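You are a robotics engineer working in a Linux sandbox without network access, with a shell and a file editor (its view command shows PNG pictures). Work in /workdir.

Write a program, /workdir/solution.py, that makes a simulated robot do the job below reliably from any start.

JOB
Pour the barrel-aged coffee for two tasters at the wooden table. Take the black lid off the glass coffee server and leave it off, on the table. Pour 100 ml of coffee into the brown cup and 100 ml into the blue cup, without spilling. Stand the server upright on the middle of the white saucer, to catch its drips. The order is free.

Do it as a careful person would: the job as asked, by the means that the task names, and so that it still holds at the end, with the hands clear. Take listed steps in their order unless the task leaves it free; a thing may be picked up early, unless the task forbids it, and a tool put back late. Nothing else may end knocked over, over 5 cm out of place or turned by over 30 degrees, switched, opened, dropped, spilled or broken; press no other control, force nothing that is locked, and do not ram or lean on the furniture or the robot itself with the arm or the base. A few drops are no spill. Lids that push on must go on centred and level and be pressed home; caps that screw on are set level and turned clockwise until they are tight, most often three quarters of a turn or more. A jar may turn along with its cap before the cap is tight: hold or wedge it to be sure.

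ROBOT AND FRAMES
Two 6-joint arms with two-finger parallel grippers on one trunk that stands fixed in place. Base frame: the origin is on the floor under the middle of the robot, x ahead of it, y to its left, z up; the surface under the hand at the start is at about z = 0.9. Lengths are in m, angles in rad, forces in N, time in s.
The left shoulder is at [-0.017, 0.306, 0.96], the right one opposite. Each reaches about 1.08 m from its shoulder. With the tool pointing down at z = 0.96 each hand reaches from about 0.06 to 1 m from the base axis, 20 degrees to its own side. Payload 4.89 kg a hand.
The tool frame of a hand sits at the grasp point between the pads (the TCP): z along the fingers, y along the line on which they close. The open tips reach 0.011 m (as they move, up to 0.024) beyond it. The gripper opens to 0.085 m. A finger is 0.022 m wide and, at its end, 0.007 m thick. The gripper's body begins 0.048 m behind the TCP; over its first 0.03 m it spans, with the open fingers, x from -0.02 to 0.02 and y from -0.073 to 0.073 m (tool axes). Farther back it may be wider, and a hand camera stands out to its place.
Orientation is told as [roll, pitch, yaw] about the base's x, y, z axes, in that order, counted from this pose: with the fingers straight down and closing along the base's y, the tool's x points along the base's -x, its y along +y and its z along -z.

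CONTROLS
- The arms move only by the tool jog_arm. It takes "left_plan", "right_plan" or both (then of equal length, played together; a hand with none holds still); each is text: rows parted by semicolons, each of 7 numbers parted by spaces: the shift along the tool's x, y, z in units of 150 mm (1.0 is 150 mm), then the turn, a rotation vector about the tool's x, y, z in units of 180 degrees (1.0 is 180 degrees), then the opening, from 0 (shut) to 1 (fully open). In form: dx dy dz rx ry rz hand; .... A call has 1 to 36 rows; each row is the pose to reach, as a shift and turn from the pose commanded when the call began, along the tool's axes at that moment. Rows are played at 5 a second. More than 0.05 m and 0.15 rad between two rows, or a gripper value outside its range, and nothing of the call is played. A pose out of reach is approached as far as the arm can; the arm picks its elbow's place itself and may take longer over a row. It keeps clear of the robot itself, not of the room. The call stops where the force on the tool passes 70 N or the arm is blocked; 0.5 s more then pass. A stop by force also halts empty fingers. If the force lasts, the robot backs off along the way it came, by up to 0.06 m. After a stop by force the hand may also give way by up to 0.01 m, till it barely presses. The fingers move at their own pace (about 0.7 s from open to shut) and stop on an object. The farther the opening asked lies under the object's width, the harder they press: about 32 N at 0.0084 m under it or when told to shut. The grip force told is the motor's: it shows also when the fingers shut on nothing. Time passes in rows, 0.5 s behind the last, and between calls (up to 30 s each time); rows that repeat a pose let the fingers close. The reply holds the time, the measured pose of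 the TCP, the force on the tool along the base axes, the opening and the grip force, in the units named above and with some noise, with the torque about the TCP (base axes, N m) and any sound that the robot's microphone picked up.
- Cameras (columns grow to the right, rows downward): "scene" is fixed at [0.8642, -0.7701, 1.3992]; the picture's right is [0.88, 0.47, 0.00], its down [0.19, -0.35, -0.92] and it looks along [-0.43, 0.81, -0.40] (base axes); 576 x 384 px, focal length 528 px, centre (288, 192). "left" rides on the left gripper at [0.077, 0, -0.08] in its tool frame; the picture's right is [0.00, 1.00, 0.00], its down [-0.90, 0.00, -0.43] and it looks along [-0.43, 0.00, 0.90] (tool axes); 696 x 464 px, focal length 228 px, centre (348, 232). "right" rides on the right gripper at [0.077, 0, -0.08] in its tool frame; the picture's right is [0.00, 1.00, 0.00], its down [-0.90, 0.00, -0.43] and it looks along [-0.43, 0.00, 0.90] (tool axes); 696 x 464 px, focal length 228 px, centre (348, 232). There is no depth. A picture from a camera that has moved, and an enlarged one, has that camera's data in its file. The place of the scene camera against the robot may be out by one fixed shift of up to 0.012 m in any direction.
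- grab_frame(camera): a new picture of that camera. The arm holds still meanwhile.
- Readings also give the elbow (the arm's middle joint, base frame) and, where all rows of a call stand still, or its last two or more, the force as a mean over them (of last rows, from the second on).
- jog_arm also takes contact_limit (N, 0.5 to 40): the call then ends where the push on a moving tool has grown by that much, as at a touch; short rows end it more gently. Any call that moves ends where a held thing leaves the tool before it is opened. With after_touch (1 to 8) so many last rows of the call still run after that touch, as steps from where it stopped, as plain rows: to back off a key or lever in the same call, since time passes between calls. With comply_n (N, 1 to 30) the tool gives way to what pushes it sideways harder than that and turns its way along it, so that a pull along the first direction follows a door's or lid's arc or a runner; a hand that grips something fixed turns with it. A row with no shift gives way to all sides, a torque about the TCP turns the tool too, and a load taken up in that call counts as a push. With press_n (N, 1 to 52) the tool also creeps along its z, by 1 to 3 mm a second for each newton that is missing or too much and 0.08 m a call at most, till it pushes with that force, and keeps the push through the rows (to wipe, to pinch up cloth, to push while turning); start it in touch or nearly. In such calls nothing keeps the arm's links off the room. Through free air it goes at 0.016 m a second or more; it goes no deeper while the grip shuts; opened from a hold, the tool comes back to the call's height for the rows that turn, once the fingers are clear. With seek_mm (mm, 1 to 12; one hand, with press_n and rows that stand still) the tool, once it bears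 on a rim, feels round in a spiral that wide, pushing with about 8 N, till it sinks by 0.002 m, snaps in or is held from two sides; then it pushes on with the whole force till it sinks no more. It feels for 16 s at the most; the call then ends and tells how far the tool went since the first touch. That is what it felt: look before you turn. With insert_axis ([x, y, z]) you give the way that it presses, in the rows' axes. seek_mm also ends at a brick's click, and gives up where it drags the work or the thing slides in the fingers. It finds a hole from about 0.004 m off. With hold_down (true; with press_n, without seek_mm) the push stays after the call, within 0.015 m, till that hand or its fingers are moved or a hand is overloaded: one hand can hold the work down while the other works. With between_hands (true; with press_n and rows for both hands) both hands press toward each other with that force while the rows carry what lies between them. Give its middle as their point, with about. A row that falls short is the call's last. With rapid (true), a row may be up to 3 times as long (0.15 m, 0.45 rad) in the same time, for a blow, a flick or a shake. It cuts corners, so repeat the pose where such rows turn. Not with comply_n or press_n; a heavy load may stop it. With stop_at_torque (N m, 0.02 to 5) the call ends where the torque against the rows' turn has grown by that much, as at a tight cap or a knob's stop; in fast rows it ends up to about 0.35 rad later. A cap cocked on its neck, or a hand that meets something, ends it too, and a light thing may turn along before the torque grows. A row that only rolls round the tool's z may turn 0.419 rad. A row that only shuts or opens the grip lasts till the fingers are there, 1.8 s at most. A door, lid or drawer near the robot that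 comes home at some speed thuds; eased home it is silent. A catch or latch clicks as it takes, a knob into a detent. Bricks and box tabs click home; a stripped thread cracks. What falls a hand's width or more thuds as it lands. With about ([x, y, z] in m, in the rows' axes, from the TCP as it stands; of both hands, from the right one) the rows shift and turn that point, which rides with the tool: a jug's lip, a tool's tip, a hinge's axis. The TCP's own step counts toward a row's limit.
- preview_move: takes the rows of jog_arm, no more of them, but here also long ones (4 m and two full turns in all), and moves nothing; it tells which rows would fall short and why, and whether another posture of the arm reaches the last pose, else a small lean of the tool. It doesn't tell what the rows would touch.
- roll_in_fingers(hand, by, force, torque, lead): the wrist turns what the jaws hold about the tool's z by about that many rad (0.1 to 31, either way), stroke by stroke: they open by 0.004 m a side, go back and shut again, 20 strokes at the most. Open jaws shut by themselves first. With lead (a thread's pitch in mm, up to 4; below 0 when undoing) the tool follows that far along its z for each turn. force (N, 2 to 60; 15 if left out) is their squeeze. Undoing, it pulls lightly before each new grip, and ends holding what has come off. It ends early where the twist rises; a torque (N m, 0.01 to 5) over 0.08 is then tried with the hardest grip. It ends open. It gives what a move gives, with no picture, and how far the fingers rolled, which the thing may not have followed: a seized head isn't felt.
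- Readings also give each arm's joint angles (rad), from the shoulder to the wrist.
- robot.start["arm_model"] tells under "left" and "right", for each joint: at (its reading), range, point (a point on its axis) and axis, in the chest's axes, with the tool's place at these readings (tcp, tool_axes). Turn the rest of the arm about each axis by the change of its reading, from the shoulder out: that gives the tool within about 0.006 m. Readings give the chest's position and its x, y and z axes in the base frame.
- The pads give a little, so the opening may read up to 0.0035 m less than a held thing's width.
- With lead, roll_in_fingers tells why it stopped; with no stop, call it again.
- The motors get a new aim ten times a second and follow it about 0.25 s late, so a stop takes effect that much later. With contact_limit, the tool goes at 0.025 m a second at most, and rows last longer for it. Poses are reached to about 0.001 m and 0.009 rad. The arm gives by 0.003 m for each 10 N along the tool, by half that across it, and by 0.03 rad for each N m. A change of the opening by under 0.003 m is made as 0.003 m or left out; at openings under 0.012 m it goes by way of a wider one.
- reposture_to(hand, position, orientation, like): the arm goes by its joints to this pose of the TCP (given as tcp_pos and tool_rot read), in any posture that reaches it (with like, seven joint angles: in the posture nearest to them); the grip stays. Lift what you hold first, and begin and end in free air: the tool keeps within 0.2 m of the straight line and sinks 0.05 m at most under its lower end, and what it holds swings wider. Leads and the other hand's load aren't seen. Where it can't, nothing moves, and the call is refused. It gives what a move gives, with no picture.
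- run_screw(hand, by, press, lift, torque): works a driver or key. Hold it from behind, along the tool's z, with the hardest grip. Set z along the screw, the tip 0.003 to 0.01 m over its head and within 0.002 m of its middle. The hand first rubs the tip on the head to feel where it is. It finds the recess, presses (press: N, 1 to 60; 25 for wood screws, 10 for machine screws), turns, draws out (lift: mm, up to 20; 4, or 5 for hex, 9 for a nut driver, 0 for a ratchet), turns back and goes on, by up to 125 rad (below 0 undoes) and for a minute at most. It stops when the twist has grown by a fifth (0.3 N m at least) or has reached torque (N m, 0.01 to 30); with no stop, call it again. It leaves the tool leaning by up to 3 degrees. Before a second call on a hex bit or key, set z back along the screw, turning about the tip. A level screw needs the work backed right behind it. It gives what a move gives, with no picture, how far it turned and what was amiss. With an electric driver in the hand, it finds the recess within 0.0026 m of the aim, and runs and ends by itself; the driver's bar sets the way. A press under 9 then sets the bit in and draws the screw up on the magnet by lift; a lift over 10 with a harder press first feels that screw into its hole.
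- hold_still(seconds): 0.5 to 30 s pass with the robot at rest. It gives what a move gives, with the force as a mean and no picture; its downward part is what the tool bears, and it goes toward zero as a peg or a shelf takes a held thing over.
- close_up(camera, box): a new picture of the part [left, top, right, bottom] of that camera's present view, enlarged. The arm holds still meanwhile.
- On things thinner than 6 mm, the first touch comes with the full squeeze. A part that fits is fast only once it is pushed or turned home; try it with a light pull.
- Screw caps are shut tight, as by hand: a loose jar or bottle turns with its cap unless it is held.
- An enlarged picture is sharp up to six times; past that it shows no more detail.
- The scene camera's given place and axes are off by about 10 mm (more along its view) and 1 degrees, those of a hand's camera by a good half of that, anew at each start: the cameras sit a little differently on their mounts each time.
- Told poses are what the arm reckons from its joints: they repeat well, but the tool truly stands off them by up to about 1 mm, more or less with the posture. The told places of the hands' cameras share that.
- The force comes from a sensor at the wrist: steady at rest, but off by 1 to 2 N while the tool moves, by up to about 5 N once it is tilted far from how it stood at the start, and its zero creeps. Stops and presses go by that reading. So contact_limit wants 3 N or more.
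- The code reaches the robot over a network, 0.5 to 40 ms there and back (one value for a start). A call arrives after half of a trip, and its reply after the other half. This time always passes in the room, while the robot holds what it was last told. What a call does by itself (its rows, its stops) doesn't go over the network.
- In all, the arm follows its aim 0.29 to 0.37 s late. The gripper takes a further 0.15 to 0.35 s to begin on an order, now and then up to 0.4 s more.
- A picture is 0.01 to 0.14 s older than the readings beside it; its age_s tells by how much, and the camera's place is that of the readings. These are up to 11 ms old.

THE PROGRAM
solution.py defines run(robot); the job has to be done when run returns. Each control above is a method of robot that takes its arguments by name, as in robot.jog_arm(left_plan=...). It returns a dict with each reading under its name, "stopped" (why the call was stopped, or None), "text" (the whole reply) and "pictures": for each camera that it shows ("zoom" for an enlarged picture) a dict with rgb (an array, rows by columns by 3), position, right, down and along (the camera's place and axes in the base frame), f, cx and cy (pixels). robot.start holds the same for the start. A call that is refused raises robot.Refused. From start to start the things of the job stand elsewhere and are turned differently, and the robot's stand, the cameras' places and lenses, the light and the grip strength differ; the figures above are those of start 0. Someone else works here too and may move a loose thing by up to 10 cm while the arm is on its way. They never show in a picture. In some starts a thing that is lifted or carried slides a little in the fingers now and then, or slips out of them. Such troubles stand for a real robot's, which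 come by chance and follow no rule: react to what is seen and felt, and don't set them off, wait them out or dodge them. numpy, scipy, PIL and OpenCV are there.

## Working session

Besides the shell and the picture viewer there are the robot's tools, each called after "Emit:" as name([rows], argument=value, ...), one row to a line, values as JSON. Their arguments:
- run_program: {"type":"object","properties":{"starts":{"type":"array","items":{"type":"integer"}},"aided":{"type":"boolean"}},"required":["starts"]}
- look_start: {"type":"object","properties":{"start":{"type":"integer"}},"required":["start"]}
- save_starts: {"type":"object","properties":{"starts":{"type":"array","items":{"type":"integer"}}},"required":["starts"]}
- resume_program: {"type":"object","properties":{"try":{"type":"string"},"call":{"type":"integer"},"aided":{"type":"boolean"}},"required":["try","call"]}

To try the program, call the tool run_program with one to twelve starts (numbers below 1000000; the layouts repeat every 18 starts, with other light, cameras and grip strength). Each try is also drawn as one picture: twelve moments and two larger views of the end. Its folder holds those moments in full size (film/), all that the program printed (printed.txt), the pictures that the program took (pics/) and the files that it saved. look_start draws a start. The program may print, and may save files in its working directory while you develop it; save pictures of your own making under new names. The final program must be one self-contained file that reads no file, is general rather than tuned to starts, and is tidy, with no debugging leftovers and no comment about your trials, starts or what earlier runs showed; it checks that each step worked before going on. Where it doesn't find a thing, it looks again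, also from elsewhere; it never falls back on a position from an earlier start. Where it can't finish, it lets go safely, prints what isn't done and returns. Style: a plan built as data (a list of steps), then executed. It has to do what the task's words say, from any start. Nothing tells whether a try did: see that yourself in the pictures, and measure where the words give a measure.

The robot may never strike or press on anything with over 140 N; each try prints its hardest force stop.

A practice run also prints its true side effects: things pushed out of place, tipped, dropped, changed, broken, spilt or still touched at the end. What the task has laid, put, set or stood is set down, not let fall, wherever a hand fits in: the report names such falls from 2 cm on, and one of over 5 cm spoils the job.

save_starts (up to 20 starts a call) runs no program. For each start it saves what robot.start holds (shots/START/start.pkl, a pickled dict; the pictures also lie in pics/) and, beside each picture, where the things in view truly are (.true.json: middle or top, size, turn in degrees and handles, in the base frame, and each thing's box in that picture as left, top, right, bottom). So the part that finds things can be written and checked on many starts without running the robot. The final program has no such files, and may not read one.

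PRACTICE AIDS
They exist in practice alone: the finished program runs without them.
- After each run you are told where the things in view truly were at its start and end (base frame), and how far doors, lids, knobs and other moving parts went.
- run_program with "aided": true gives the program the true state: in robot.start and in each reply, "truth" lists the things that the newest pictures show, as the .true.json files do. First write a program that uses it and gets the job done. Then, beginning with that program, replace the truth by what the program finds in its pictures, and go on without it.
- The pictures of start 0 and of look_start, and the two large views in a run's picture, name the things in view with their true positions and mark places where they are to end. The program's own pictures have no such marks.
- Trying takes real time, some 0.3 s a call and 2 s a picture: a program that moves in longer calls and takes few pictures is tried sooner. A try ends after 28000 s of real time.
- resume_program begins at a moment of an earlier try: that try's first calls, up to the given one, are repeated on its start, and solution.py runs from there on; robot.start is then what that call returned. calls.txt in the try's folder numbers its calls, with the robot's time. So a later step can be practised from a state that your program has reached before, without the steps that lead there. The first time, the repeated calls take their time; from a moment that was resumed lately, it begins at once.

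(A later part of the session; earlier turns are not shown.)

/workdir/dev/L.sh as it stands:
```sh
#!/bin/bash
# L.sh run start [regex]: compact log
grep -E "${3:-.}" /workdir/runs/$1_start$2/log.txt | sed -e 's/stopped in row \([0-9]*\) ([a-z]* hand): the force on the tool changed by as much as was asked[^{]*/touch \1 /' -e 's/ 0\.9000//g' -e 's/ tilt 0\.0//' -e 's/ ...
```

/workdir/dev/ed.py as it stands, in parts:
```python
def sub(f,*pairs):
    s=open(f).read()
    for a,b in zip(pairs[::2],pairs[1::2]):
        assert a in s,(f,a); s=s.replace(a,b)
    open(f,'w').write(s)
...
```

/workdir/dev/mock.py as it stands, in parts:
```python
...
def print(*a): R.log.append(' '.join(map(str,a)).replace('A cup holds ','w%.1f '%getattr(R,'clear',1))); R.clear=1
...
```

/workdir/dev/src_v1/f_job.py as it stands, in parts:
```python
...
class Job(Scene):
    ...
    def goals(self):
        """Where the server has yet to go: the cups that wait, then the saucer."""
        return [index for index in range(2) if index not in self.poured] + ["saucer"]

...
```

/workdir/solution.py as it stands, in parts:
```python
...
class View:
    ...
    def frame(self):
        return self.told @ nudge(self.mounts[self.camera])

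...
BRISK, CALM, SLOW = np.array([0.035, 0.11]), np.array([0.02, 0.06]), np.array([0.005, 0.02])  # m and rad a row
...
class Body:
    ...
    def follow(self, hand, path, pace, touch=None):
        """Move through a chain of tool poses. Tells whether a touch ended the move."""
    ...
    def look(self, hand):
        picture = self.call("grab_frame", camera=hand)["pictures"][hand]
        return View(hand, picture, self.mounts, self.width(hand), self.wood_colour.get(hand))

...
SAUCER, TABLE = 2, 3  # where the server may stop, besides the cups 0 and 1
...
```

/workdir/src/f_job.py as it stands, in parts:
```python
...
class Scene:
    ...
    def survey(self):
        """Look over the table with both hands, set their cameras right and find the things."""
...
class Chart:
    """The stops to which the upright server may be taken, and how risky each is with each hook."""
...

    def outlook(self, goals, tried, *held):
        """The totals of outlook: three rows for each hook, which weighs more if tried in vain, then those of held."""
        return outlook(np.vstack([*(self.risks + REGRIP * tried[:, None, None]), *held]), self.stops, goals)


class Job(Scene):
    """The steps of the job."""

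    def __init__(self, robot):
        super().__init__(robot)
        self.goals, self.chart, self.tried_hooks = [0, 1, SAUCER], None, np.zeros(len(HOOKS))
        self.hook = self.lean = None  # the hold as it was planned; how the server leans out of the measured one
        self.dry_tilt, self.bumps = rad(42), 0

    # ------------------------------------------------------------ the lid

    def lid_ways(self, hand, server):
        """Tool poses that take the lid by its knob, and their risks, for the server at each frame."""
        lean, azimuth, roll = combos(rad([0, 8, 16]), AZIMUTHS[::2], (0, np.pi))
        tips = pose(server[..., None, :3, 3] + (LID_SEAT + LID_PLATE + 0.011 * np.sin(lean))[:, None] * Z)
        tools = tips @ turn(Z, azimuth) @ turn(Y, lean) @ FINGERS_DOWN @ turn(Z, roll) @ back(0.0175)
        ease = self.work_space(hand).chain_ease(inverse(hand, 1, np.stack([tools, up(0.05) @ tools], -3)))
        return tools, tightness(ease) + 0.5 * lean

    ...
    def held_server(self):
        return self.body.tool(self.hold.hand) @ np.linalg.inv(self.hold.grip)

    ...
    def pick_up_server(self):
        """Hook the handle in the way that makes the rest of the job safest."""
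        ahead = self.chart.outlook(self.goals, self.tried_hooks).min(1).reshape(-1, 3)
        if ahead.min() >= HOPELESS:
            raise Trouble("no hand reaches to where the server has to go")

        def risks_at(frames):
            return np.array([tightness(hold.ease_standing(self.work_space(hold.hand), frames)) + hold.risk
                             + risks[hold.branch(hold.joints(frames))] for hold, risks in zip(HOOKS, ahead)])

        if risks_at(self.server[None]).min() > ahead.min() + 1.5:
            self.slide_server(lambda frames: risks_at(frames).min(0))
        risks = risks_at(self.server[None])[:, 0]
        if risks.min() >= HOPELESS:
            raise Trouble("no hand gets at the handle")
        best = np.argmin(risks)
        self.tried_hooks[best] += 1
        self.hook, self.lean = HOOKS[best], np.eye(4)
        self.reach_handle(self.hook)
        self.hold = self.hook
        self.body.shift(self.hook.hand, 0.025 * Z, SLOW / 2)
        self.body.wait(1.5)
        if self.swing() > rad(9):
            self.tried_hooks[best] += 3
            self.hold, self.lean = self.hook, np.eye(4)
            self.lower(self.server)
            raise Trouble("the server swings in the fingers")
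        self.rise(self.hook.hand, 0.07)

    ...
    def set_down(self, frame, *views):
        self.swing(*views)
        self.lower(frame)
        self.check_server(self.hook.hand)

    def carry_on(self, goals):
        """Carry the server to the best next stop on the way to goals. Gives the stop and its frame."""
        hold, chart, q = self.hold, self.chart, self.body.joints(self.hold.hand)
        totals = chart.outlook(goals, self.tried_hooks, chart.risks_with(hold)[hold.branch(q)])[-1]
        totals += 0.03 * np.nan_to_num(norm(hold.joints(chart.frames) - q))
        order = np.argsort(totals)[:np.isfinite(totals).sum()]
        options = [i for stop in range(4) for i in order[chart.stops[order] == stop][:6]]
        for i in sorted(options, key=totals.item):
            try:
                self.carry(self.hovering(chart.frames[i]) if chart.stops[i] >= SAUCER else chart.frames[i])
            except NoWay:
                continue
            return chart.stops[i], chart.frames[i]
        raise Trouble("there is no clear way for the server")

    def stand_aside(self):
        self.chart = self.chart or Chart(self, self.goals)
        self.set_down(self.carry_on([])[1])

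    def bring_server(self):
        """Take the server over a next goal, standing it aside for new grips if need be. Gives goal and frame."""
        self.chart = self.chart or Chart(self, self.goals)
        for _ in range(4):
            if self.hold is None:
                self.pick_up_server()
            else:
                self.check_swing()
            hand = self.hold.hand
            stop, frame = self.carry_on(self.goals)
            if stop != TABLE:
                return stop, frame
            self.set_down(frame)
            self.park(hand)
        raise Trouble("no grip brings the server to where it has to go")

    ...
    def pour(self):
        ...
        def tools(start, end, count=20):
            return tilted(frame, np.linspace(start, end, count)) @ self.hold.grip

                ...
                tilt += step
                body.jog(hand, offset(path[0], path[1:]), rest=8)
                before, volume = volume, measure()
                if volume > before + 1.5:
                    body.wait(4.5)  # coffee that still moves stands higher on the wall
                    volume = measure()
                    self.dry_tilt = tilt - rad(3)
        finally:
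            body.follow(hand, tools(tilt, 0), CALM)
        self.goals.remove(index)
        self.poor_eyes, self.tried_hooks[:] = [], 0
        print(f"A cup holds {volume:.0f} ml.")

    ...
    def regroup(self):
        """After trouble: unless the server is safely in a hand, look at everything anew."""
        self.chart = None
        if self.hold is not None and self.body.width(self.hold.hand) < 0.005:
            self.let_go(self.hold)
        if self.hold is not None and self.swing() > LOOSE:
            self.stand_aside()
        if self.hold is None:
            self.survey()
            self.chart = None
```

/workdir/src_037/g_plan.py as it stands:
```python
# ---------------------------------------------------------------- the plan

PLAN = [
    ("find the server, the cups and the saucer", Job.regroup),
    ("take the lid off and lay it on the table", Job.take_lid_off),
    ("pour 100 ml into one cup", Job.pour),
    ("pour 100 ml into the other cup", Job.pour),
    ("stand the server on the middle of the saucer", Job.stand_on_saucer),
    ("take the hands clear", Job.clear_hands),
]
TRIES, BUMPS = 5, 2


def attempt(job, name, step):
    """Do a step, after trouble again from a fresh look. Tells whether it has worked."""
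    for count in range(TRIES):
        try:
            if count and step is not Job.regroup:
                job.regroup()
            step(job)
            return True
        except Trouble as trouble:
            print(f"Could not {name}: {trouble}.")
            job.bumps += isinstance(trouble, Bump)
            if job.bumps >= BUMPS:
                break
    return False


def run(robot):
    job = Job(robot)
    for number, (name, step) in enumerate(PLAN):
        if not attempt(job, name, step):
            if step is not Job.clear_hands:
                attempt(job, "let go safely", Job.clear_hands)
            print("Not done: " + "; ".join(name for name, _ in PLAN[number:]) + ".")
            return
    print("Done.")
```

```bash
cd /workdir; for a in "042 105" "044 115" "045 133"; do set -- $a; W=170 dev/L.sh $1 $2 'swing|carry|watch|reach_h|fit cup' | cut -c1-110 | tail -n +2 | head -24; echo; done
```

```text
[85 160s] swing 2.3 lean [-0.6 0.5] total [-0.3 -1.9 0.1 0. -0. -2.2]
[87 163s] > carry 0.4101 -0.0708 0.9910 az -130.0
[89 168s] > watch cup 0.4564 -0.0157 az 0.0
[92 173s] fit cup 1 0.4565 -0.0156 az 0.0 share 0.64 moved [0.155 0.072 0. ] [0. 0. 0.] T(0.4559 -0.0135 az -1
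[93 173s] swing 2.5 lean [-0.3 -0.2] total [ 0.3 -3.6 1.6 0. -0. -2.5]
[147 258s] swing 5.0 lean [-2.7 -0.7] total [-0.8 -3.8 2.1 0. 0. -4.2]
[147 258s] > carry 0.3208 0.0744 0.9910 az -120.0
[153 269s] > watch cup 0.3568 0.1368 az 0.0
[156 276s] fit cup 1 0.3581 0.1367 az 0.0 share 0.75 moved [ 1.306 -0.045 0. ] [0. 0. 0.] T(0.4559 -0.0135 az 
[157 276s] swing 9.5 lean [-3.9 0.8] total [-0.3 -5.9 -2.2 0. 0. -8.7]
[160 283s] swing 9.6 lean [-4.1 0.8] total [-0. -6. -1.8 -0. -0. -8.6]
[161 283s] swing 9.8 lean [-4.1 0.8] total [-0.2 -6. -2.1 -0. -0. -8.9]
[161 283s] > carry 0.3119 0.0816 1.0160 az -130.0
[167 322s] > watch cup 0.3581 0.1367 az 0.0
[172 332s] fit cup 1 0.3576 0.1352 az 0.0 share 1.00 moved [-0.563 -1.551 0. ] [0. 0. 0.] T(0.4559 -0.0135 az 
[173 332s] swing 9.7 lean [-4. 0.8] total [ 0.1 -6.1 -2.2 0. -0. -8.8]
[209 401s] swing 10.0 lean [-4.2 1. ] total [ 0.6 -6.2 -1.6 -0. -0. -9.1]
[209 401s] > carry 0.7728 -0.0019 0.9990 az -100.0
[215 419s] > watch saucer 0.7728 -0.0019 az 0.0
[219 425s] swing 8.7 lean [-5.4 -0.2] total [ 0.3 -3.7 1.2 -0. -0. -6.9]

[110 204s] swing 2.1 lean [ 0.7 -1.1] total [ 1.1 3.5 3.1 -0. -0. 1.7]
[112 207s] > carry 0.3000 0.1500 0.9900 az -40.0
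[115 214s] swing 1.1 lean [ 0.4 -0.9] total [-0. 1.9 1.2 -0. -0. 0.6]
[131 235s] > reach_handle ('right', -1, '+1/p8/s6')
[154 272s] swing 3.2 lean [-0.1 -1. ] total [-0.5 -2.8 3.1 -0. -0. -3.1]
[156 275s] > carry 0.7880 -0.2736 0.9910 az -100.0
[158 284s] > watch cup 0.8005 -0.2027 az 0.0
[161 290s] fit cup 1 0.8007 -0.2005 az 0.0 share 0.99 moved [0.242 2.205 0. ] [0. 0. 0.] T(1.0303 -0.0723 az -
[162 290s] swing 2.9 lean [ 0.1 -1.1] total [-0.1 -2.9 2.7 -0. -0. -2.7]
[223 377s] swing 3.1 lean [ 0.2 -0.9] total [-0.1 -3.5 2.7 -0. -0. -3. ]
[223 377s] > carry 1.0294 -0.1452 0.9910 az -90.0
[229 390s] > watch cup 1.0294 -0.0732 az 0.0
[232 396s] fit cup 1 1.0300 -0.0715 az 0.0 share 1.00 moved [0.627 1.701 0. ] [0. 0. 0.] T(1.0303 -0.0723 az -
[233 396s] swing 3.6 lean [ 0.1 -1.1] total [-0. -4.5 3.3 -0. -0. -3.5]
[234 396s] swing 3.7 lean [ 0.1 -1.1] total [-0. -4.6 3.3 -0. -0. -3.5]
[235 396s] swing 3.3 lean [ 0.2 -1. ] total [-0.1 -4. 3.1 -0. -0. -3.2]
[235 396s] > carry 1.0425 -0.1424 0.9910 az -80.0
[241 427s] > watch cup 1.0300 -0.0715 az 0.0
[244 433s] fit cup 1 1.0295 -0.0710 az 0.0 share 1.00 moved [-0.487 0.52 0. ] [0. 0. 0.] T(1.0303 -0.0723 az -
[245 433s] swing 3.5 lean [ 0.1 -1.1] total [-0.2 -4.2 2.8 -0. -0. -3.3]
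[280 493s] swing 3.5 lean [ 0.2 -0.7] total [ 0.2 -3.9 3.1 -0. -0. -3.4]
[280 493s] > carry 0.3847 -0.0770 0.9990 az -80.0
[286 510s] > watch saucer 0.3847 -0.0770 az 0.0
[290 516s] swing 3.2 lean [ 0.3 -0.8] total [-0.1 -3.3 2.8 -0. -0. -3.1]

[61 127s] ! reach_handle: the server is not where it was
[97 182s] > reach_handle ('left', 1, '-1/p23/s0')
[117 240s] swing 1.7 lean [ 0.2 -1.6] total [ 0. 1.5 2.7 0. -0. -0.3]
[119 244s] > carry 0.3400 0.1500 0.9900 az -40.0
[122 251s] swing 2.2 lean [ 0.9 -1.6] total [-0.8 2.2 1.3 0. 0. 1.1]
[138 272s] > reach_handle ('right', -1, '+1/p8/s6')
[163 310s] swing 3.8 lean [ 0. -1.] total [ 2.2 -3.9 1.9 0. -0. -3.7]
[165 313s] > carry 0.7890 -0.2740 0.9910 az -100.0
[167 322s] > watch cup 0.8015 -0.2031 az 0.0
[170 328s] fit cup 1 0.8002 -0.2021 az 0.0 share 1.00 moved [-1.348 0.999 0. ] [0. 0. 0.] T(1.0303 -0.0723 az 
[171 328s] swing 5.8 lean [ 1. -1.8] total [ 1.5 -3.5 2.6 -0. -0. -5.4]
[226 410s] swing 5.4 lean [ 1.3 -0.9] total [ 1.2 -3.2 1.7 -0. -0. -5.2]
[226 410s] > carry 0.7400 -0.3700 0.9900 az -120.0
[233 422s] swing 7.7 lean [ 2.1 -0.4] total [-1.2 -4.1 -0.6 0. -0. -7.4]
[249 443s] > reach_handle ('right', -1, '+1/p8/s6')
[269 473s] swing 2.4 lean [ 0.4 -0.5] total [-0.3 -0.2 0.6 0. -0. -2.4]
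[271 476s] > carry 1.0302 -0.1443 0.9910 az -90.0
[273 483s] > watch cup 1.0302 -0.0723 az 0.0
[276 488s] fit cup 1 1.0296 -0.0717 az 0.0 share 1.00 moved [-0.547 0.612 0. ] [0. 0. 0.] T(1.0303 -0.0723 az 
[277 488s] swing 3.9 lean [ 0.1 -0.8] total [ 1.3 -3.6 1.7 -0. -0. -3.8]
[278 488s] swing 4.3 lean [-0.1 -0.8] total [ 1.4 -4.4 2. -0. 0. -4.2]
[279 488s] swing 4.3 lean [ 0.1 -0.9] total [ 1.3 -4.2 1.9 -0. -0. -4.2]
[279 488s] > carry 1.0421 -0.1426 0.9910 az -80.0
[285 518s] > watch cup 1.0296 -0.0717 az 0.0
```

```bash
cd /workdir; export OMP_NUM_THREADS=1 OPENBLAS_NUM_THREADS=1; cat > /tmp/e4.py <<'E'
import sys; sys.path.insert(0,'dev')
from ed import sub, cut
F='src/f_job.py'
sub(F,'''    def carry_on(self, goals):
        """Carry the server to the best next stop on the way to goals. Gives the stop and its frame."""
''','''    def carry_on(self, stops):
        """Carry the server to the one of these stops that best leads to the goals. Gives the stop and its frame."""
''','totals = chart.outlook(goals, self.tried_hooks, chart.risks_with','totals = chart.outlook(self.tried_hooks, chart.risks_with',
'for stop in range(4) for i in order','for stop in stops for i in order',
'''        self.chart = self.chart or Chart(self, self.goals)
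        self.set_down(self.carry_on([])[1])
''','''        self.chart = Chart(self, self.goals)
        self.set_down(self.carry_on([TABLE])[1])
''','stop, frame = self.carry_on(self.goals)','stop, frame = self.carry_on([*self.goals, TABLE])',
'ahead = self.chart.outlook(self.goals, self.tried_hooks)','ahead = self.chart.outlook(self.tried_hooks)',
'def outlook(self, goals, tried, *held):','def outlook(self, tried, *held):','self.stops, goals)','self.stops, self.goals)',
'''        self.chart = None
        if self.hold is not None and self.body.width''','''        if self.hold is not None and self.body.width''',
'''            self.survey()
            self.chart = None
''','''            self.survey()
        self.chart = None
''',
'body.follow(hand, tools(tilt, 0), CALM)','body.follow(hand, tools(np.arccos(min(self.held_server()[2, 2], 1)), 0), CALM)',
'''    # ------------------------------------------------------------ the lid
''','''    def find_things(self):
        if self.server is None:
            self.survey()

    # ------------------------------------------------------------ the lid
''')
open('src/g_plan.py','w').write('''

# ---------------------------------------------------------------- the plan

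PLAN = [
    ("find the server, the cups and the saucer", Job.find_things),
    ("take the lid off and lay it on the table", Job.take_lid_off),
    ("pour 100 ml into one cup", Job.pour),
    ("pour 100 ml into the other cup", Job.pour),
    ("stand the server on the middle of the saucer", Job.stand_on_saucer),
    ("let go and take the hands clear", Job.clear_hands),
]
TRIES, BUMPS = 7, 2


def attempt(job, name, step):
    """Do a step, after trouble again from a fresh look. Tells whether it has worked."""
    for count in range(TRIES):
        try:
            if count:
                job.regroup()
            step(job)
            return True
        except (Trouble, ValueError) as trouble:  # ValueError: a fit or a choice had nothing to go on
            print(f"Could not {name}: {trouble}.")
            job.bumps += isinstance(trouble, Bump)
            if job.bumps >= BUMPS:
                break
    return False


def run(robot):
    job, undone = Job(robot), list(PLAN)
    while undone and attempt(job, *undone[0]):
        undone.pop(0)
    if len(undone) > 1 and attempt(job, *undone[-1]):
        undone.pop()
    print(f"Not done: {'; '.join(name for name, _ in undone)}." if undone else "Done.")
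''')
E
python3 /tmp/e4.py; ./build.sh; awk 'length>120{print FILENAME": "FNR": "length}' src/*.py; python3 -m pyflakes solution.py; python3 -m pycodestyle --max-line-length=120 solution.py | head; grep -n -B3 '^# -----' solution.py | cut -c1-90 | head -80
```

```text
1598 solution.py
32-    """An arm has run into something."""
33-
34-
35:# ---------------------------------------------------------------- geometry
--
95-    return np.array([a @ nudge(offset(a, b) * t) for t in np.linspace(0, 1, count)])
96-
97-
98:# ---------------------------------------------------------------- the arms
--
204-    return ~(near & (along > 0) & (along < norm(rays)[..., None])).any(-1)
205-
206-
207:# ---------------------------------------------------------------- the things
--
299-    return tuple(np.concatenate(p) for p in zip(*parts))
300-
301-
302:# ---------------------------------------------------------------- pictures
--
508-    return float(np.interp(level, *CUP_WALL.T[::2]))
509-
510-
511:# ---------------------------------------------------------------- searching the table
--
618-    return norm(GRID - frame[:2, 3]) < distance
619-
620-
621:# ---------------------------------------------------------------- the robot's control
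--
729-        return View(view.camera, picture, self.mounts, None, view.wood_colour)
730-
731-
732:# ---------------------------------------------------------------- finding room and wa
--
936-    return q[chosen], cameras[chosen, :3, 3], cost[chosen]
937-
938-
939:# ---------------------------------------------------------------- the work
--
1560-
1561-
1562-
1563:# ---------------------------------------------------------------- the plan
python3.13: No module named pyflakes
python3.13: No module named pycodestyle
```

```bash
cd /workdir && cat build.sh && wc -l src/*.py && cat src/g_plan.py
```

```text
#!/bin/bash
cd /workdir
if [ "$1" = "d" ]; then cat src/*.py dev/debug.py ${2:+dev/$2} > solution.py; else cat src/*.py > solution.py; fi
python3 -c "import ast;ast.parse(open('solution.py').read())" && wc -l solution.py
   97 src/a_geometry.py
  109 src/b_arm.py
  414 src/c_vision.py
  111 src/d_body.py
  207 src/e_planning.py
  622 src/f_job.py
   38 src/g_plan.py
 1598 total


# ---------------------------------------------------------------- the plan

PLAN = [
    ("find the server, the cups and the saucer", Job.find_things),
    ("take the lid off and lay it on the table", Job.take_lid_off),
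    ("pour 100 ml into one cup", Job.pour),
    ("pour 100 ml into the other cup", Job.pour),
    ("stand the server on the middle of the saucer", Job.stand_on_saucer),
    ("let go and take the hands clear", Job.clear_hands),
]
TRIES, BUMPS = 7, 2


def attempt(job, name, step):
    """Do a step, after trouble again from a fresh look. Tells whether it has worked."""
    for count in range(TRIES):
        try:
            if count:
                job.regroup()
            step(job)
            return True
        except (Trouble, ValueError) as trouble:  # ValueError: a fit or a choice had nothing to go on
            print(f"Could not {name}: {trouble}.")
            job.bumps += isinstance(trouble, Bump)
            if job.bumps >= BUMPS:
                break
    return False


def run(robot):
    job, undone = Job(robot), list(PLAN)
    while undone and attempt(job, *undone[0]):
        undone.pop(0)
    if len(undone) > 1 and attempt(job, *undone[-1]):
        undone.pop()
    print(f"Not done: {'; '.join(name for name, _ in undone)}." if undone else "Done.")
```

```bash
cd /workdir && cat src/f_job.py
```

```text
# ---------------------------------------------------------------- the work

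PORTION = 100  # ml
FLOW = rad([50, 68, 80, 90]), [17, 13.5, 11, 7.5]  # at these tilts, the most ml that a degree gives
KNOB_OPENING = 0.064
LOOSE = rad(13)  # a swing of the server in the fingers that calls for a new grip
# Poses of the right hand from which the table is looked over: x, y, z, yaw and lean in degrees.
SURVEY = [(0.45, -0.2, 1.33, 0, 0), (0.62, -0.28, 1.26, 90, 0), (0.7, -0.1, 1.25, 160, 0),
          (0.76, -0.12, 1.27, 0, 12), (0.62, 0.02, 1.25, -90, 0)]


def some(items, count):
    return np.random.default_rng(0).permutation(items)[:count]


class Scene:
    """What is known of the table, and the moves that keep clear of it."""

    def __init__(self, robot):
        self.body = Body(robot)
        self.cups = []
        self.server = self.saucer = self.lid = self.bag = self.bare = None
        self.hold, self.lid_off = None, False
        self.surveys = 0
        self.poor_eyes = []  # places from which a camera did not get what it was after

    def server_posts(self):
        handle = apply(self.server, HANDLE[[1, 4]])[:, :2]
        return [(*self.server[:2, 3], 0.063, TABLE_Z + 0.055), (*self.server[:2, 3], 0.05, TABLE_Z + 0.128),
                (*handle[0], 0.012, TABLE_Z + 0.117), (*handle[1], 0.006, TABLE_Z + 0.09)]

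    def posts(self, without=()):
        """Upright cylinders (x, y, radius, top) round the things; without may name the server and cups."""
        posts = [TABLE_POST, POLE_POST]
        if self.bag is not None:
            posts.append((*self.bag, 0.068, TABLE_Z + 0.188))
        for index, cup in enumerate(self.cups):
            if index not in without:
                posts += [(*cup[:2, 3], 0.05, TABLE_Z + 0.06), (*cup[:2, 3], 0.074, TABLE_Z + 0.05)]
        for frame, radius in ((self.saucer, SAUCER_RADIUS), (self.lid, 0.04)):
            if frame is not None:
                posts.append((*frame[:2, 3], radius, TABLE_Z + 0.021))
        if self.server is not None and self.hold is None and "server" not in without:
            posts += self.server_posts()
        return np.array(posts)

    def space(self, hand):
        """The room for one arm, with the other where it is."""
        holds = self.hold is not None and self.hold.hand != hand
        balls = covering(other(hand), self.body.joints(other(hand)), self.body.width(other(hand)),
                         self.hold.grip if holds else None)
        return Space(hand, self.posts(), *balls, self.body.opening[hand])

    def work_space(self, hand, *without):
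        """The room for a hand at the server, with the other arm at rest."""
        rest = arm_balls(other(hand), REST[self.body.wrist(other(hand))], FULL_OPENING)
        return Space(hand, self.posts(("server", *without)), rest, ARM_RADII)

    def watch_space(self, hold, frames):
        """The room for the free hand while a hold takes the server through frames."""
        q = hold.joints(frames)
        centres, radii = covering(hold.hand, q[np.isfinite(q[:, 0])], 0.03, hold.grip)
        return Space(other(hold.hand), self.posts(("server",)), centres.reshape(-1, 3),
                     np.tile(radii, len(centres)), FULL_OPENING)

    def stands(self, least_room):
        """Frames for the server on bare spots of the table."""
        spots = GRID[::10, ::10][self.room()[::10, ::10] > least_room]
        return standing(spots[:, :1], spots[:, 1:], AZIMUTHS[::2]).reshape(-1, 4, 4)

    def room(self, without=("server",)):
        """For each cell, how far the bare table reaches round it."""
        bare = self.bare.copy()
        for x, y, radius, _ in self.posts(without)[1:]:
            bare &= norm(GRID - (x, y)) > radius
        return ndimage.distance_transform_edt(bare) * CELL

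    def travel(self, hand, goal):
        """Take an empty hand to a set of joints."""
        wrist = 1 if goal[4] > 0 else -1
        if wrist != self.body.wrist(hand):
            self.travel(hand, CROSSING[-wrist])
            self.body.reposture(hand, CROSSING[wrist])
        start = np.clip(self.body.joints(hand), JOINT_LOW + 0.01, JOINT_HIGH - 0.01)
        if np.abs(start - goal).max() > 0.02:
            lowest = min(*forward(hand, np.array([start, goal]))[:, 2, 3], TABLE_Z + 0.25) - 0.02

            def joints(q):
                return within_range(np.where(forward(hand, q)[..., 2, 3:] > lowest, q, np.nan), wrist)

            way = self.space(hand).route(start, goal, joints, JOINT_SPREAD)
            self.body.follow(hand, forward(hand, way), BRISK)

    def rise(self, hand, most, pace=CALM):
        """Go straight up, as far as the way is clear."""
        tools = up(np.linspace(0, most, 11)[:, None]) @ self.body.tool(hand)
        ease = self.space(hand).ease(inverse(hand, self.body.wrist(hand), tools))
        clear = np.cumprod(ease[1:] > np.clip(ease[0] - 0.003, -0.1, ENOUGH)).sum()
        if clear:
            self.body.line(hand, tools[clear], pace)

    def park(self, hand):
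        """Take an empty hand up and out of the way."""
        height = self.body.tool(hand)[2, 3]
        if height < TABLE_Z + 0.2:
            self.rise(hand, TABLE_Z + 0.25 - height, BRISK)
        self.travel(hand, REST[self.body.wrist(hand)])

    def survey(self):
        """Look over the table with both hands, set their cameras right and find the things."""
        body, views = self.body, []
        shift = 0.04 * heading(2.1 * self.surveys) * (self.surveys > 0)
        self.surveys += 1
        for hand in sorted(HANDS, key=lambda h: -body.tool(h)[2, 3]):
            self.park(hand)
        for hand in HANDS:
            body.opening[hand] = FULL_OPENING
            for x, y, z, yaw, lean in SURVEY:
                tool = (pose((vec(x, y, z) + shift) * MIRROR[hand]) @ turn(Y, -rad(lean))
                        @ turn(Z, rad(yaw) * MIRROR[hand][1]) @ FINGERS_DOWN)
                q = inverse(hand, 1, tool)
                if np.isfinite(q).all():
                    self.travel(hand, q)
                    views.append(body.look(hand))
            body.wood_colour[hand] = np.median([v.wood_colour for v in views if v.camera == hand], 0)
            self.park(hand)
        self.identify(views)

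    def identify(self, views):
        if self.server is None:
            calibrate(views, [(kind, standing(*xy)) for kind, count in (("cup", 2), ("saucer", 1))
                              for xy, score in search(views, kind, count, 0.008) if score > 0.4], self.body.mounts)
        saucer = spot(views, "saucer", guesses=[] if self.saucer is None else [self.saucer])
        if saucer is None:
            raise Trouble("the saucer is not to be seen")
        server = spot(views, "server", guesses=[] if self.server is None else [self.server, upright(saucer, ON_SAUCER)])
        if server is None:
            raise Trouble("the server is not to be seen")
        cups = []
        for _ in range(2):
            cups.append(spot(views, "cup", ~np.any([cells_near(f, 0.08) for f in [server, *cups]], 0)))
            if cups[-1] is None:
                raise Trouble("a cup is not to be seen")
        if self.cups and apart(np.array(cups), np.array(self.cups)).sum() \
                > apart(np.array(cups[::-1]), np.array(self.cups)).sum():
            cups.reverse()
        if on_table(server) != (apart(server, saucer) > 0.05):
            server = fit_standing(views, upright(server, ON_SAUCER if on_table(server) else TABLE_Z))[0]
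        self.server, self.cups, self.saucer = server, cups, saucer
        if self.lid_off:
            self.lid = spot(views, "lid", ~np.any([cells_near(f, 0.07) for f in [server, *cups]], 0))
            self.lid_off = self.lid is not None or fit_outline(views, "lid", up(LID_SEAT) @ server)[1] < 0.65
        self.bag, self.bare = find_bag(views), bare_table(views)
        for x, y, radius, _ in self.server_posts():
            self.bare |= norm(GRID - (x, y)) < radius + 0.014

    def lookouts(self, space, kind, frame, count=None):
        """Joints from which a hand's camera sees a cup or the saucer, the best first, and how much each sees."""
        radius, height = RIMS[kind]
        q, eyes, cost = (a[:count] for a in viewpoints(space.hand, *(frame[:3, 3] + height * Z)))
        gap = space.gap(q)
        q, eyes, cost, gap = (a[gap > 0.025] for a in (q, eyes, cost, gap))
        rim = frame[:3, 3] + height * Z + (radius - 0.005) * heading(AZIMUTHS[::3])
        sight = in_sight(eyes, rim, *space.balls()).mean(-1)
        if kind == "cup":
            wall = far_wall(frame, eyes, 6, np.array([0.028, 0.053]))
            sight = np.minimum(sight + 0.25, in_sight(eyes[:, None], wall, *space.balls()).all(-1).mean(-1))
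        for eye in self.poor_eyes:
            sight[norm(eyes - eye) < 0.13] *= 0.6
        merit = np.minimum(gap, 0.05) + 0.1 * sight - cost - 0.002 * norm(q - self.body.joints(space.hand))
        return q[np.argsort(-merit)], sight[np.argsort(-merit)]

    def watch(self, space, kind, frame):
        """Take an empty hand to where its camera sees a thing, and look."""
        self.body.opening[space.hand] = FULL_OPENING
        for q in self.lookouts(space, kind, frame)[0][:40:8]:
            try:
                self.travel(space.hand, q)
            except NoWay:
                continue
            return self.body.look(space.hand)
        raise Trouble(f"the {space.hand} hand finds no place to look from")

    def find_again(self, space, kind, frame, allowed=True):
        """Look at a thing, if need be from several sides. Gives its frame and the last view."""
        views = []
        for _ in range(3):
            views.append(self.watch(space, kind, frame))
            found, share = fit_outline(views[-1:], kind, frame)
            if share < 0.45:
                found = spot(views, kind, cells_near(frame, 0.16) & allowed)
            if found is not None:
                return found, views[-1]
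            self.poor_eyes.append(views[-1].eye)
        raise Trouble(f"the {kind} is not to be seen")

    def check_server(self, hand):
        """Measure the standing server from where the hand is."""
        frame, share = fit_standing([self.body.look(hand)], self.server)
        if share < 0.25 or apart(frame, self.server) > 0.015 or abs(offset(frame, self.server)[5]) > 0.25:
            raise Trouble("the server is not where it was")
        self.server = frame


class Chart:
    """The stops to which the upright server may be taken, and how risky each is with each hook."""

    def __init__(self, scene, goals):
        self.scene, self.goals = scene, goals
        azimuths, self.lifts = combos(AZIMUTHS, [0, 0.025, 0.045, 0.07])
        groups = [beside_cup(cup, azimuths, self.lifts) for cup in scene.cups]
        groups += [standing(*scene.saucer[:2, 3], AZIMUTHS, ON_SAUCER), some(scene.stands(0.08), 1500)]
        if apart(scene.server, scene.saucer) > 0.1:
            groups[TABLE] = np.concatenate([groups[TABLE], scene.server[None]])
        self.frames, self.stops = np.concatenate(groups), np.repeat(np.arange(4), [len(g) for g in groups])
        self.risks = np.array([self.risks_with(hold) for hold in HOOKS])

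    def risks_with(self, hold):
        """A hold's risks, for each branch of its wrist and each stop."""
        risks, stands = np.full(len(self.frames), np.inf), self.stops >= SAUCER
        risks[stands] = tightness(hold.ease_standing(self.scene.work_space(hold.hand), self.frames[stands]))
        for cup in set(self.goals) - {SAUCER}:
            risks[self.stops == cup] = self.pouring_risks(hold, cup)
        return np.where(hold.branch(hold.joints(self.frames)) == np.arange(3)[:, None], hold.risk + risks, np.inf)

    def pouring_risks(self, hold, cup):
        """The risks of the best few frames beside a cup: of little room, a high lip and a poor view into the cup."""
        scene, frames = self.scene, self.frames[self.stops == cup]
        q = hold.joints(tilted(frames, POUR_TILTS))
        bare = tightness(scene.work_space(hold.hand, cup).chain_ease(q, hold.grip)) + 6 * self.lifts
        risks, order = np.full(len(frames), np.inf), np.argsort(bare)[:np.isfinite(bare).sum()]
        for branch in range(3):
            for i in order[hold.branch(q[order, 0]) == branch][:4]:
                space = scene.watch_space(hold, tilted(frames[i], POUR_TILTS[::2]))
                sight = scene.lookouts(space, "cup", scene.cups[cup], 100)[1].max(initial=0)
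                risks[i] = bare[i] + 3 * max(0.9 - sight, 0) + 20 * max(0.4 - sight, 0)
        return risks

    def outlook(self, tried, *held):
        """The totals of outlook: three rows for each hook, which weighs more if tried in vain, then those of held."""
        return outlook(np.vstack([*(self.risks + REGRIP * tried[:, None, None]), *held]), self.stops, self.goals)


class Job(Scene):
    """The steps of the job."""

    def __init__(self, robot):
        super().__init__(robot)
        self.goals, self.chart, self.tried_hooks = [0, 1, SAUCER], None, np.zeros(len(HOOKS))
        self.hook = self.lean = None  # the hold as it was planned; how the server leans out of the measured one
        self.dry_tilt, self.bumps = rad(42), 0

    def find_things(self):
        if self.server is None:
            self.survey()

    # ------------------------------------------------------------ the lid

    def lid_ways(self, hand, server):
        """Tool poses that take the lid by its knob, and their risks, for the server at each frame."""
        lean, azimuth, roll = combos(rad([0, 8, 16]), AZIMUTHS[::2], (0, np.pi))
        tips = pose(server[..., None, :3, 3] + (LID_SEAT + LID_PLATE + 0.011 * np.sin(lean))[:, None] * Z)
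        tools = tips @ turn(Z, azimuth) @ turn(Y, lean) @ FINGERS_DOWN @ turn(Z, roll) @ back(0.0175)
        ease = self.work_space(hand).chain_ease(inverse(hand, 1, np.stack([tools, up(0.05) @ tools], -3)))
        return tools, tightness(ease) + 0.5 * lean

    def lid_risk(self, frames):
        return np.min([self.lid_ways(hand, frames)[1].min(-1) for hand in HANDS], 0)

    def lid_spots(self, hand, tool):
        """Shifts that take the lid from the server to bare spots, the best first."""
        room = self.room(without=())[::3, ::3]
        shifts = vec(*np.moveaxis(GRID[::3, ::3] - self.server[:2, 3], -1, 0), 0)
        near = (room > 0.055) & (norm(shifts) > 0.125) & (norm(shifts) < 0.35)
        shifts, room = shifts[near], room[near]
        tools = pose(shifts[:, None] * np.linspace(0, 1, 6)[:, None] + 0.03 * Z) @ tool
        ease = np.minimum(self.work_space(hand).chain_ease(inverse(hand, 1, tools)),
                          self.space(hand).ease(inverse(hand, 1, pose(shifts + (0.03 - LID_SEAT) * Z) @ tool)) + 0.015)
        merit = np.minimum(ease, 0.03) + 0.4 * np.minimum(room, 0.1) - 0.1 * norm(shifts)
        return shifts[[i for i in np.argsort(-merit) if ease[i] > ENOUGH]]

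    def take_lid_off(self):
        body = self.body
        if self.lid_off:
< truncated lines 285-322 >
...@ taken, up(0.03) @ pose(shift) @ taken, up(0.02) @ laid]), CALM)
        finally:
            if body.width(hand) > 0.03:
                body.shift(hand, (laid[2, 3] - 0.02 - body.tool(hand)[2, 3]) * Z, SLOW, touch=4)
            body.grip(hand, KNOB_OPENING)
        self.rise(hand, 0.12)
        self.lid = spot([body.look(hand)], "lid", cells_near(pose(shift) @ self.server, 0.03))
        if self.lid is None:
            raise Trouble("the lid is not seen on the table")

    # ------------------------------------------------------------ holding the server

    def reach_handle(self, hold):
        """Bring the fingers round the handle and shut them."""
        body, hand, entry = self.body, hold.hand, hold.grip @ hold.untwist
        self.park(other(hand))
        body.opening[hand] = FULL_OPENING
        above = hold.entering(up(np.array([[0.1], [0.06], [0.03], [0.0]])) @ self.server)
        self.travel(hand, above[np.argmax(self.space(hand).ease(above).clip(max=0.02))])
        self.check_server(hand)
        body.line(hand, self.server @ entry @ back(STAND_OFF))
        self.check_server(hand)
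        tool = self.server @ entry
        body.settle(hand, tool @ back(STAND_OFF))
        try:
            for opening, distance in hold.stages:
                body.grip(hand, opening)
                aim = tool @ back(distance)
                if body.line(hand, aim, SLOW, touch=6) and norm(offset(body.tool(hand), aim)[:3]) > 0.005:
                    raise Trouble("a finger met the handle")
                if not 0.007 < body.grip(hand, 0) < 0.0145:
                    raise Trouble("the handle is not between the fingers")
            body.line(hand, body.tool(hand) @ np.linalg.inv(hold.untwist), SLOW / 2)
        except Trouble:
            self.let_go(replace(hold, untwist=np.eye(4)))
            raise

    def let_go(self, hold):
        body, tool = self.body, self.body.tool(hold.hand) @ hold.untwist
        self.hold = None
        for (opening, _), (_, distance) in reversed(list(zip(hold.stages, ((0, STAND_OFF), *hold.stages)))):
            body.grip(hold.hand, opening)
            body.line(hold.hand, tool @ back(distance), SLOW * 2)
        body.grip(hold.hand, FULL_OPENING)

    def held_server(self):
        return self.body.tool(self.hold.hand) @ np.linalg.inv(self.hold.grip)

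    def swing(self, *views):
        """Measure how the server sits in the hand, by its own camera or in further views.

        Gives the angle by which it has swung out of the hook's pose; infinity if it is not seen."""
        expected = self.held_server()
        for view in (self.body.look(self.hold.hand), *views):
            frame, share = fit_held(view, expected @ self.lean)
            moved = np.linalg.inv(expected) @ frame
            if share > (0.15 if view.camera == self.hold.hand else 0.3) + 0.6 * norm(offset(self.lean, moved)[3:]):
                angle = norm(offset(self.hook.grip, np.linalg.inv(moved) @ self.hold.grip)[3:])
                righted = upright(moved @ HOOKED, (moved @ HOOKED)[2, 3]) @ np.linalg.inv(HOOKED)
                self.hold = replace(self.hold, grip=np.linalg.inv(righted) @ self.hold.grip)
                self.lean = np.linalg.inv(righted) @ moved
                return angle
        return np.inf

    def check_swing(self, *views):
        if self.swing(*views) > LOOSE:
            self.tried_hooks[HOOKS.index(self.hook)] += 3
            raise Trouble("the server does not sit well in the hand")

    def pick_up_server(self):
        """Hook the handle in the way that makes the rest of the job safest."""
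        ahead = self.chart.outlook(self.tried_hooks).min(1).reshape(-1, 3)
        if ahead.min() >= HOPELESS:
            raise Trouble("no hand reaches to where the server has to go")

        def risks_at(frames):
            return np.array([tightness(hold.ease_standing(self.work_space(hold.hand), frames)) + hold.risk
                             + risks[hold.branch(hold.joints(frames))] for hold, risks in zip(HOOKS, ahead)])

        if risks_at(self.server[None]).min() > ahead.min() + 1.5:
            self.slide_server(lambda frames: risks_at(frames).min(0))
        risks = risks_at(self.server[None])[:, 0]
        if risks.min() >= HOPELESS:
            raise Trouble("no hand gets at the handle")
        best = np.argmin(risks)
        self.tried_hooks[best] += 1
        self.hook, self.lean = HOOKS[best], np.eye(4)
        self.reach_handle(self.hook)
        self.hold = self.hook
        self.body.shift(self.hook.hand, 0.025 * Z, SLOW / 2)
        self.body.wait(1.5)
        if self.swing() > rad(9):
            self.tried_hooks[best] += 3
            self.hold, self.lean = self.hook, np.eye(4)
            self.lower(self.server)
            raise Trouble("the server swings in the fingers")
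        self.rise(self.hook.hand, 0.07)

    def slide_server(self, risk_at):
        """Slide and turn the standing server by its handle to where risk_at is least, if that is worth it."""
        if not on_table(self.server):
            return
        start = np.array([*self.server[:2, 3], azimuth_of(self.server)])
        ends = self.stands(0.075)
        ends = ends[apart(ends, self.server) < 0.25]
        moves = np.column_stack([ends[:, :2, 3] - start[:2], wrap(np.arctan2(ends[:, 1, 0], ends[:, 0, 0]) - start[2])])
        paths = start + moves[:, None] * np.linspace(0, 1, 12)[:, None]
        room = ndimage.map_coordinates(self.room(), np.moveaxis((paths[..., :2] - GRID[0, 0]) / CELL, -1, 0), order=1)
        paths = standing(*np.moveaxis(paths[room.min(1) > np.minimum(room[:, 0] - 0.002, 0.07)], -1, 0))
        risks = []
        for hold in SLIDING_HOLDS:
            coming, going = (hold.entering(paths[:, [end]]) for end in (0, -1))
            chains = np.concatenate([coming, hold.joints(paths), going], 1)
            risks.append(hold.risk + tightness(self.work_space(hold.hand).chain_ease(chains)))
        usable = some(np.flatnonzero(np.isfinite(risks).any(0)), 400)
        if not len(usable):
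            return
        effort = row_count(offset(self.server, paths[usable, -1]), np.array([0.1, 1.0]))
        totals = risk_at(paths[usable, -1]).clip(max=HOPELESS) + np.min(risks, 0)[usable] + 0.06 * effort
        if totals.min() + REGRIP > risk_at(self.server[None]):
            return
        best = usable[np.argmin(totals)]
        hold = SLIDING_HOLDS[np.argmin(risks, 0)[best]]
        self.reach_handle(hold)
        try:
            self.body.follow(hold.hand, up(0.001) @ paths[best, 1:] @ hold.grip, SLOW * 2)
        finally:
            self.server = upright(self.body.tool(hold.hand) @ np.linalg.inv(hold.grip), TABLE_Z)
            self.let_go(hold)
        self.check_server(hold.hand)
        self.park(hold.hand)

    def carry(self, frame):
        """Carry the server, upright, to a frame."""
        hold, now = self.hold, self.held_server()
        self.park(other(hold.hand))
        space, shifts = self.space(hold.hand), vec(*combos(*[(-0.015, 0, 0.015)] * 3))
        ease = space.ease(hold.joints(pose(shifts) @ upright(now, now[2, 3])), hold.grip)
        start = np.array([*now[:3, 3] + shifts[np.argmax(ease.clip(max=ENOUGH) - 0.2 * norm(shifts))], azimuth_of(now)])
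        nearest = wrap(azimuth_of(frame) - start[3])
        lowest = min(start[2], frame[2, 3]) - 0.001

        def joints(p):
            x, y, z, azimuth = np.moveaxis(p, -1, 0)
            return np.where(p[..., 2:3] > lowest, hold.joints(standing(x, y, azimuth, z)), np.nan)

        for angle in (nearest, nearest - 2 * np.pi * np.sign(nearest)):
            try:
                way = space.route(start, np.array([*frame[:3, 3], start[3] + angle]), joints,
                                  np.array([0.1, 0.1, 0.08, 0.4]), hold.grip)
            except NoWay:
                continue
            self.body.follow(hold.hand, forward(hold.hand, way), CALM)
            return
        raise NoWay("no clear way for the server")

    def hovering(self, frame):
        """The frame raised as far as the hold reaches with ease."""
        frames = up(np.array([[0.09], [0.065], [0.04]])) @ frame
        ease = self.work_space(self.hold.hand).ease(self.hold.joints(frames))
        return frames[np.argmax(np.minimum(ease, 0.02))]

    def lower(self, frame):
        """Lower the server till it stands at frame, and take the hand away. Where there is room, it is set level."""
        body, hand, grip = self.body, self.hold.hand, self.hold.grip
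        tools = between(frame @ np.linalg.inv(self.lean) @ grip, frame @ grip, 4)
        tools[:, :2, 3] += frame[:2, 3] - (tools @ np.linalg.inv(grip) @ self.lean)[:, :2, 3]
        ease = self.work_space(hand).ease(inverse(hand, self.hold.wrist, tools))
        tool = tools[np.argmax(ease.clip(max=ENOUGH))]
        body.line(hand, up(0.018) @ tool)
        body.settle(hand, up(0.018) @ tool)
        for force in (5, 10):
            touched = body.line(hand, up(-0.012) @ tool, SLOW / 2, touch=force)
            if touched and body.tool(hand)[2, 3] < tool[2, 3] + 0.006:
                self.server = frame
                self.let_go(self.hold)
                return
        self.rise(hand, 0.06)
        raise Trouble("the server did not come to stand where it should")

    def set_down(self, frame, *views):
        self.swing(*views)
        self.lower(frame)
        self.check_server(self.hook.hand)

    def carry_on(self, stops):
        """Carry the server to the one of these stops that best leads to the goals. Gives the stop and its frame."""
        hold, chart, q = self.hold, self.chart, self.body.joints(self.hold.hand)
        totals = chart.outlook(self.tried_hooks, chart.risks_with(hold)[hold.branch(q)])[-1]
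        totals += 0.03 * np.nan_to_num(norm(hold.joints(chart.frames) - q))
        order = np.argsort(totals)[:np.isfinite(totals).sum()]
        options = [i for stop in stops for i in order[chart.stops[order] == stop][:6]]
        for i in sorted(options, key=totals.item):
            try:
                self.carry(self.hovering(chart.frames[i]) if chart.stops[i] >= SAUCER else chart.frames[i])
            except NoWay:
                continue
            return chart.stops[i], chart.frames[i]
        raise Trouble("there is no clear way for the server")

    def stand_aside(self):
        self.chart = Chart(self, self.goals)
        self.set_down(self.carry_on([TABLE])[1])

    def bring_server(self):
        """Take the server over a next goal, standing it aside for new grips if need be. Gives goal and frame."""
        self.chart = self.chart or Chart(self, self.goals)
        for _ in range(4):
            if self.hold is None:
                self.pick_up_server()
            else:
                self.check_swing()
            hand = self.hold.hand
            stop, frame = self.carry_on([*self.goals, TABLE])
            if stop != TABLE:
                return stop, frame
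            self.set_down(frame)
            self.park(hand)
        raise Trouble("no grip brings the server to where it has to go")

    # ------------------------------------------------------------ pouring and the saucer

    def pour(self):
        """Pour a portion into one of the cups that wait, while the other hand watches the level."""
        index, frame = self.bring_server()
        body, hand, planned = self.body, self.hold.hand, self.cups[index]
        space = self.watch_space(self.hold, tilted(frame, POUR_TILTS[::2]))
        cup, view = self.find_again(space, "cup", planned, ~cells_near(self.cups[1 - index], 0.06))
        self.cups[index] = cup
        if apart(cup, planned) > 0.012:
            raise Trouble("the cup has been moved")
        frame = pose(cup[:3, 3] - planned[:3, 3]) @ frame
        self.poor_eyes.append(view.eye)
        self.check_swing(view)
        if self.work_space(hand, index).chain_ease(self.hold.joints(tilted(frame, POUR_TILTS)), self.hold.grip) < 0:
            raise Trouble("there is no room to pour")

        def tools(start, end, count=20):
            return tilted(frame, np.linspace(start, end, count)) @ self.hold.grip

        def measure():
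            return coffee_in(body.zoom(view, cup[:3, 3] + 0.05 * Z, 0.06), cup, self.space(other(hand)).balls())

        volume, tilt = measure(), self.dry_tilt
        try:
            body.follow(hand, tools(0, tilt), CALM * 0.7)
            volume = measure()
            while volume < PORTION - 2.5:
                if tilt > rad(108):
                    raise Trouble("the server gives no more")
                step = rad(np.clip(0.85 * (PORTION - volume) / np.interp(tilt, *FLOW), 0.3, 3.5))
                path = tools(tilt, tilt + step, 2 + int(step / 0.015))
                tilt += step
                body.jog(hand, offset(path[0], path[1:]), rest=8)
                before, volume = volume, measure()
                if volume > before + 1.5:
                    body.wait(4.5)  # coffee that still moves stands higher on the wall
                    volume = measure()
                    self.dry_tilt = tilt - rad(3)
        finally:
            body.follow(hand, tools(np.arccos(min(self.held_server()[2, 2], 1)), 0), CALM)
        self.goals.remove(index)
        self.poor_eyes, self.tried_hooks[:] = [], 0
        print(f"A cup holds {volume:.0f} ml.")

    def on_middle(self):
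        """Whether the server stands upright on the saucer's middle."""
        return self.hold is None and apart(self.server, self.saucer) < 0.013 and self.server[2, 2] > math.cos(rad(6))

    def stand_on_saucer(self):
        if self.on_middle():
            return
        _, frame = self.bring_server()
        hand, planned = self.hold.hand, self.saucer
        drawn_back = frame @ self.hold.grip @ back(STAND_OFF) @ np.linalg.inv(self.hold.grip)
        space = self.watch_space(self.hold, np.array([self.hovering(frame), frame, drawn_back]))
        self.saucer, view = self.find_again(space, "saucer", planned)
        if apart(self.saucer, planned) > 0.012:
            raise Trouble("the saucer has been moved")
        self.set_down(standing(*self.saucer[:2, 3], azimuth_of(frame), ON_SAUCER), view)
        self.saucer, share = fit_outline([self.body.look(other(hand))], "saucer", self.saucer)
        if share < 0.25 or not self.on_middle():
            raise Trouble("the server is not seen upright on the saucer's middle")

    def clear_hands(self):
        if self.hold is not None:
            self.stand_aside()
        for hand in sorted(HANDS, key=lambda h: -self.body.tool(h)[2, 3]):
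            self.park(hand)

    def regroup(self):
        """After trouble: unless the server is safely in a hand, look at everything anew."""
        if self.hold is not None and self.body.width(self.hold.hand) < 0.005:
            self.let_go(self.hold)
        if self.hold is not None and self.swing() > LOOSE:
            self.stand_aside()
        if self.hold is None:
            self.survey()
        self.chart = None
```

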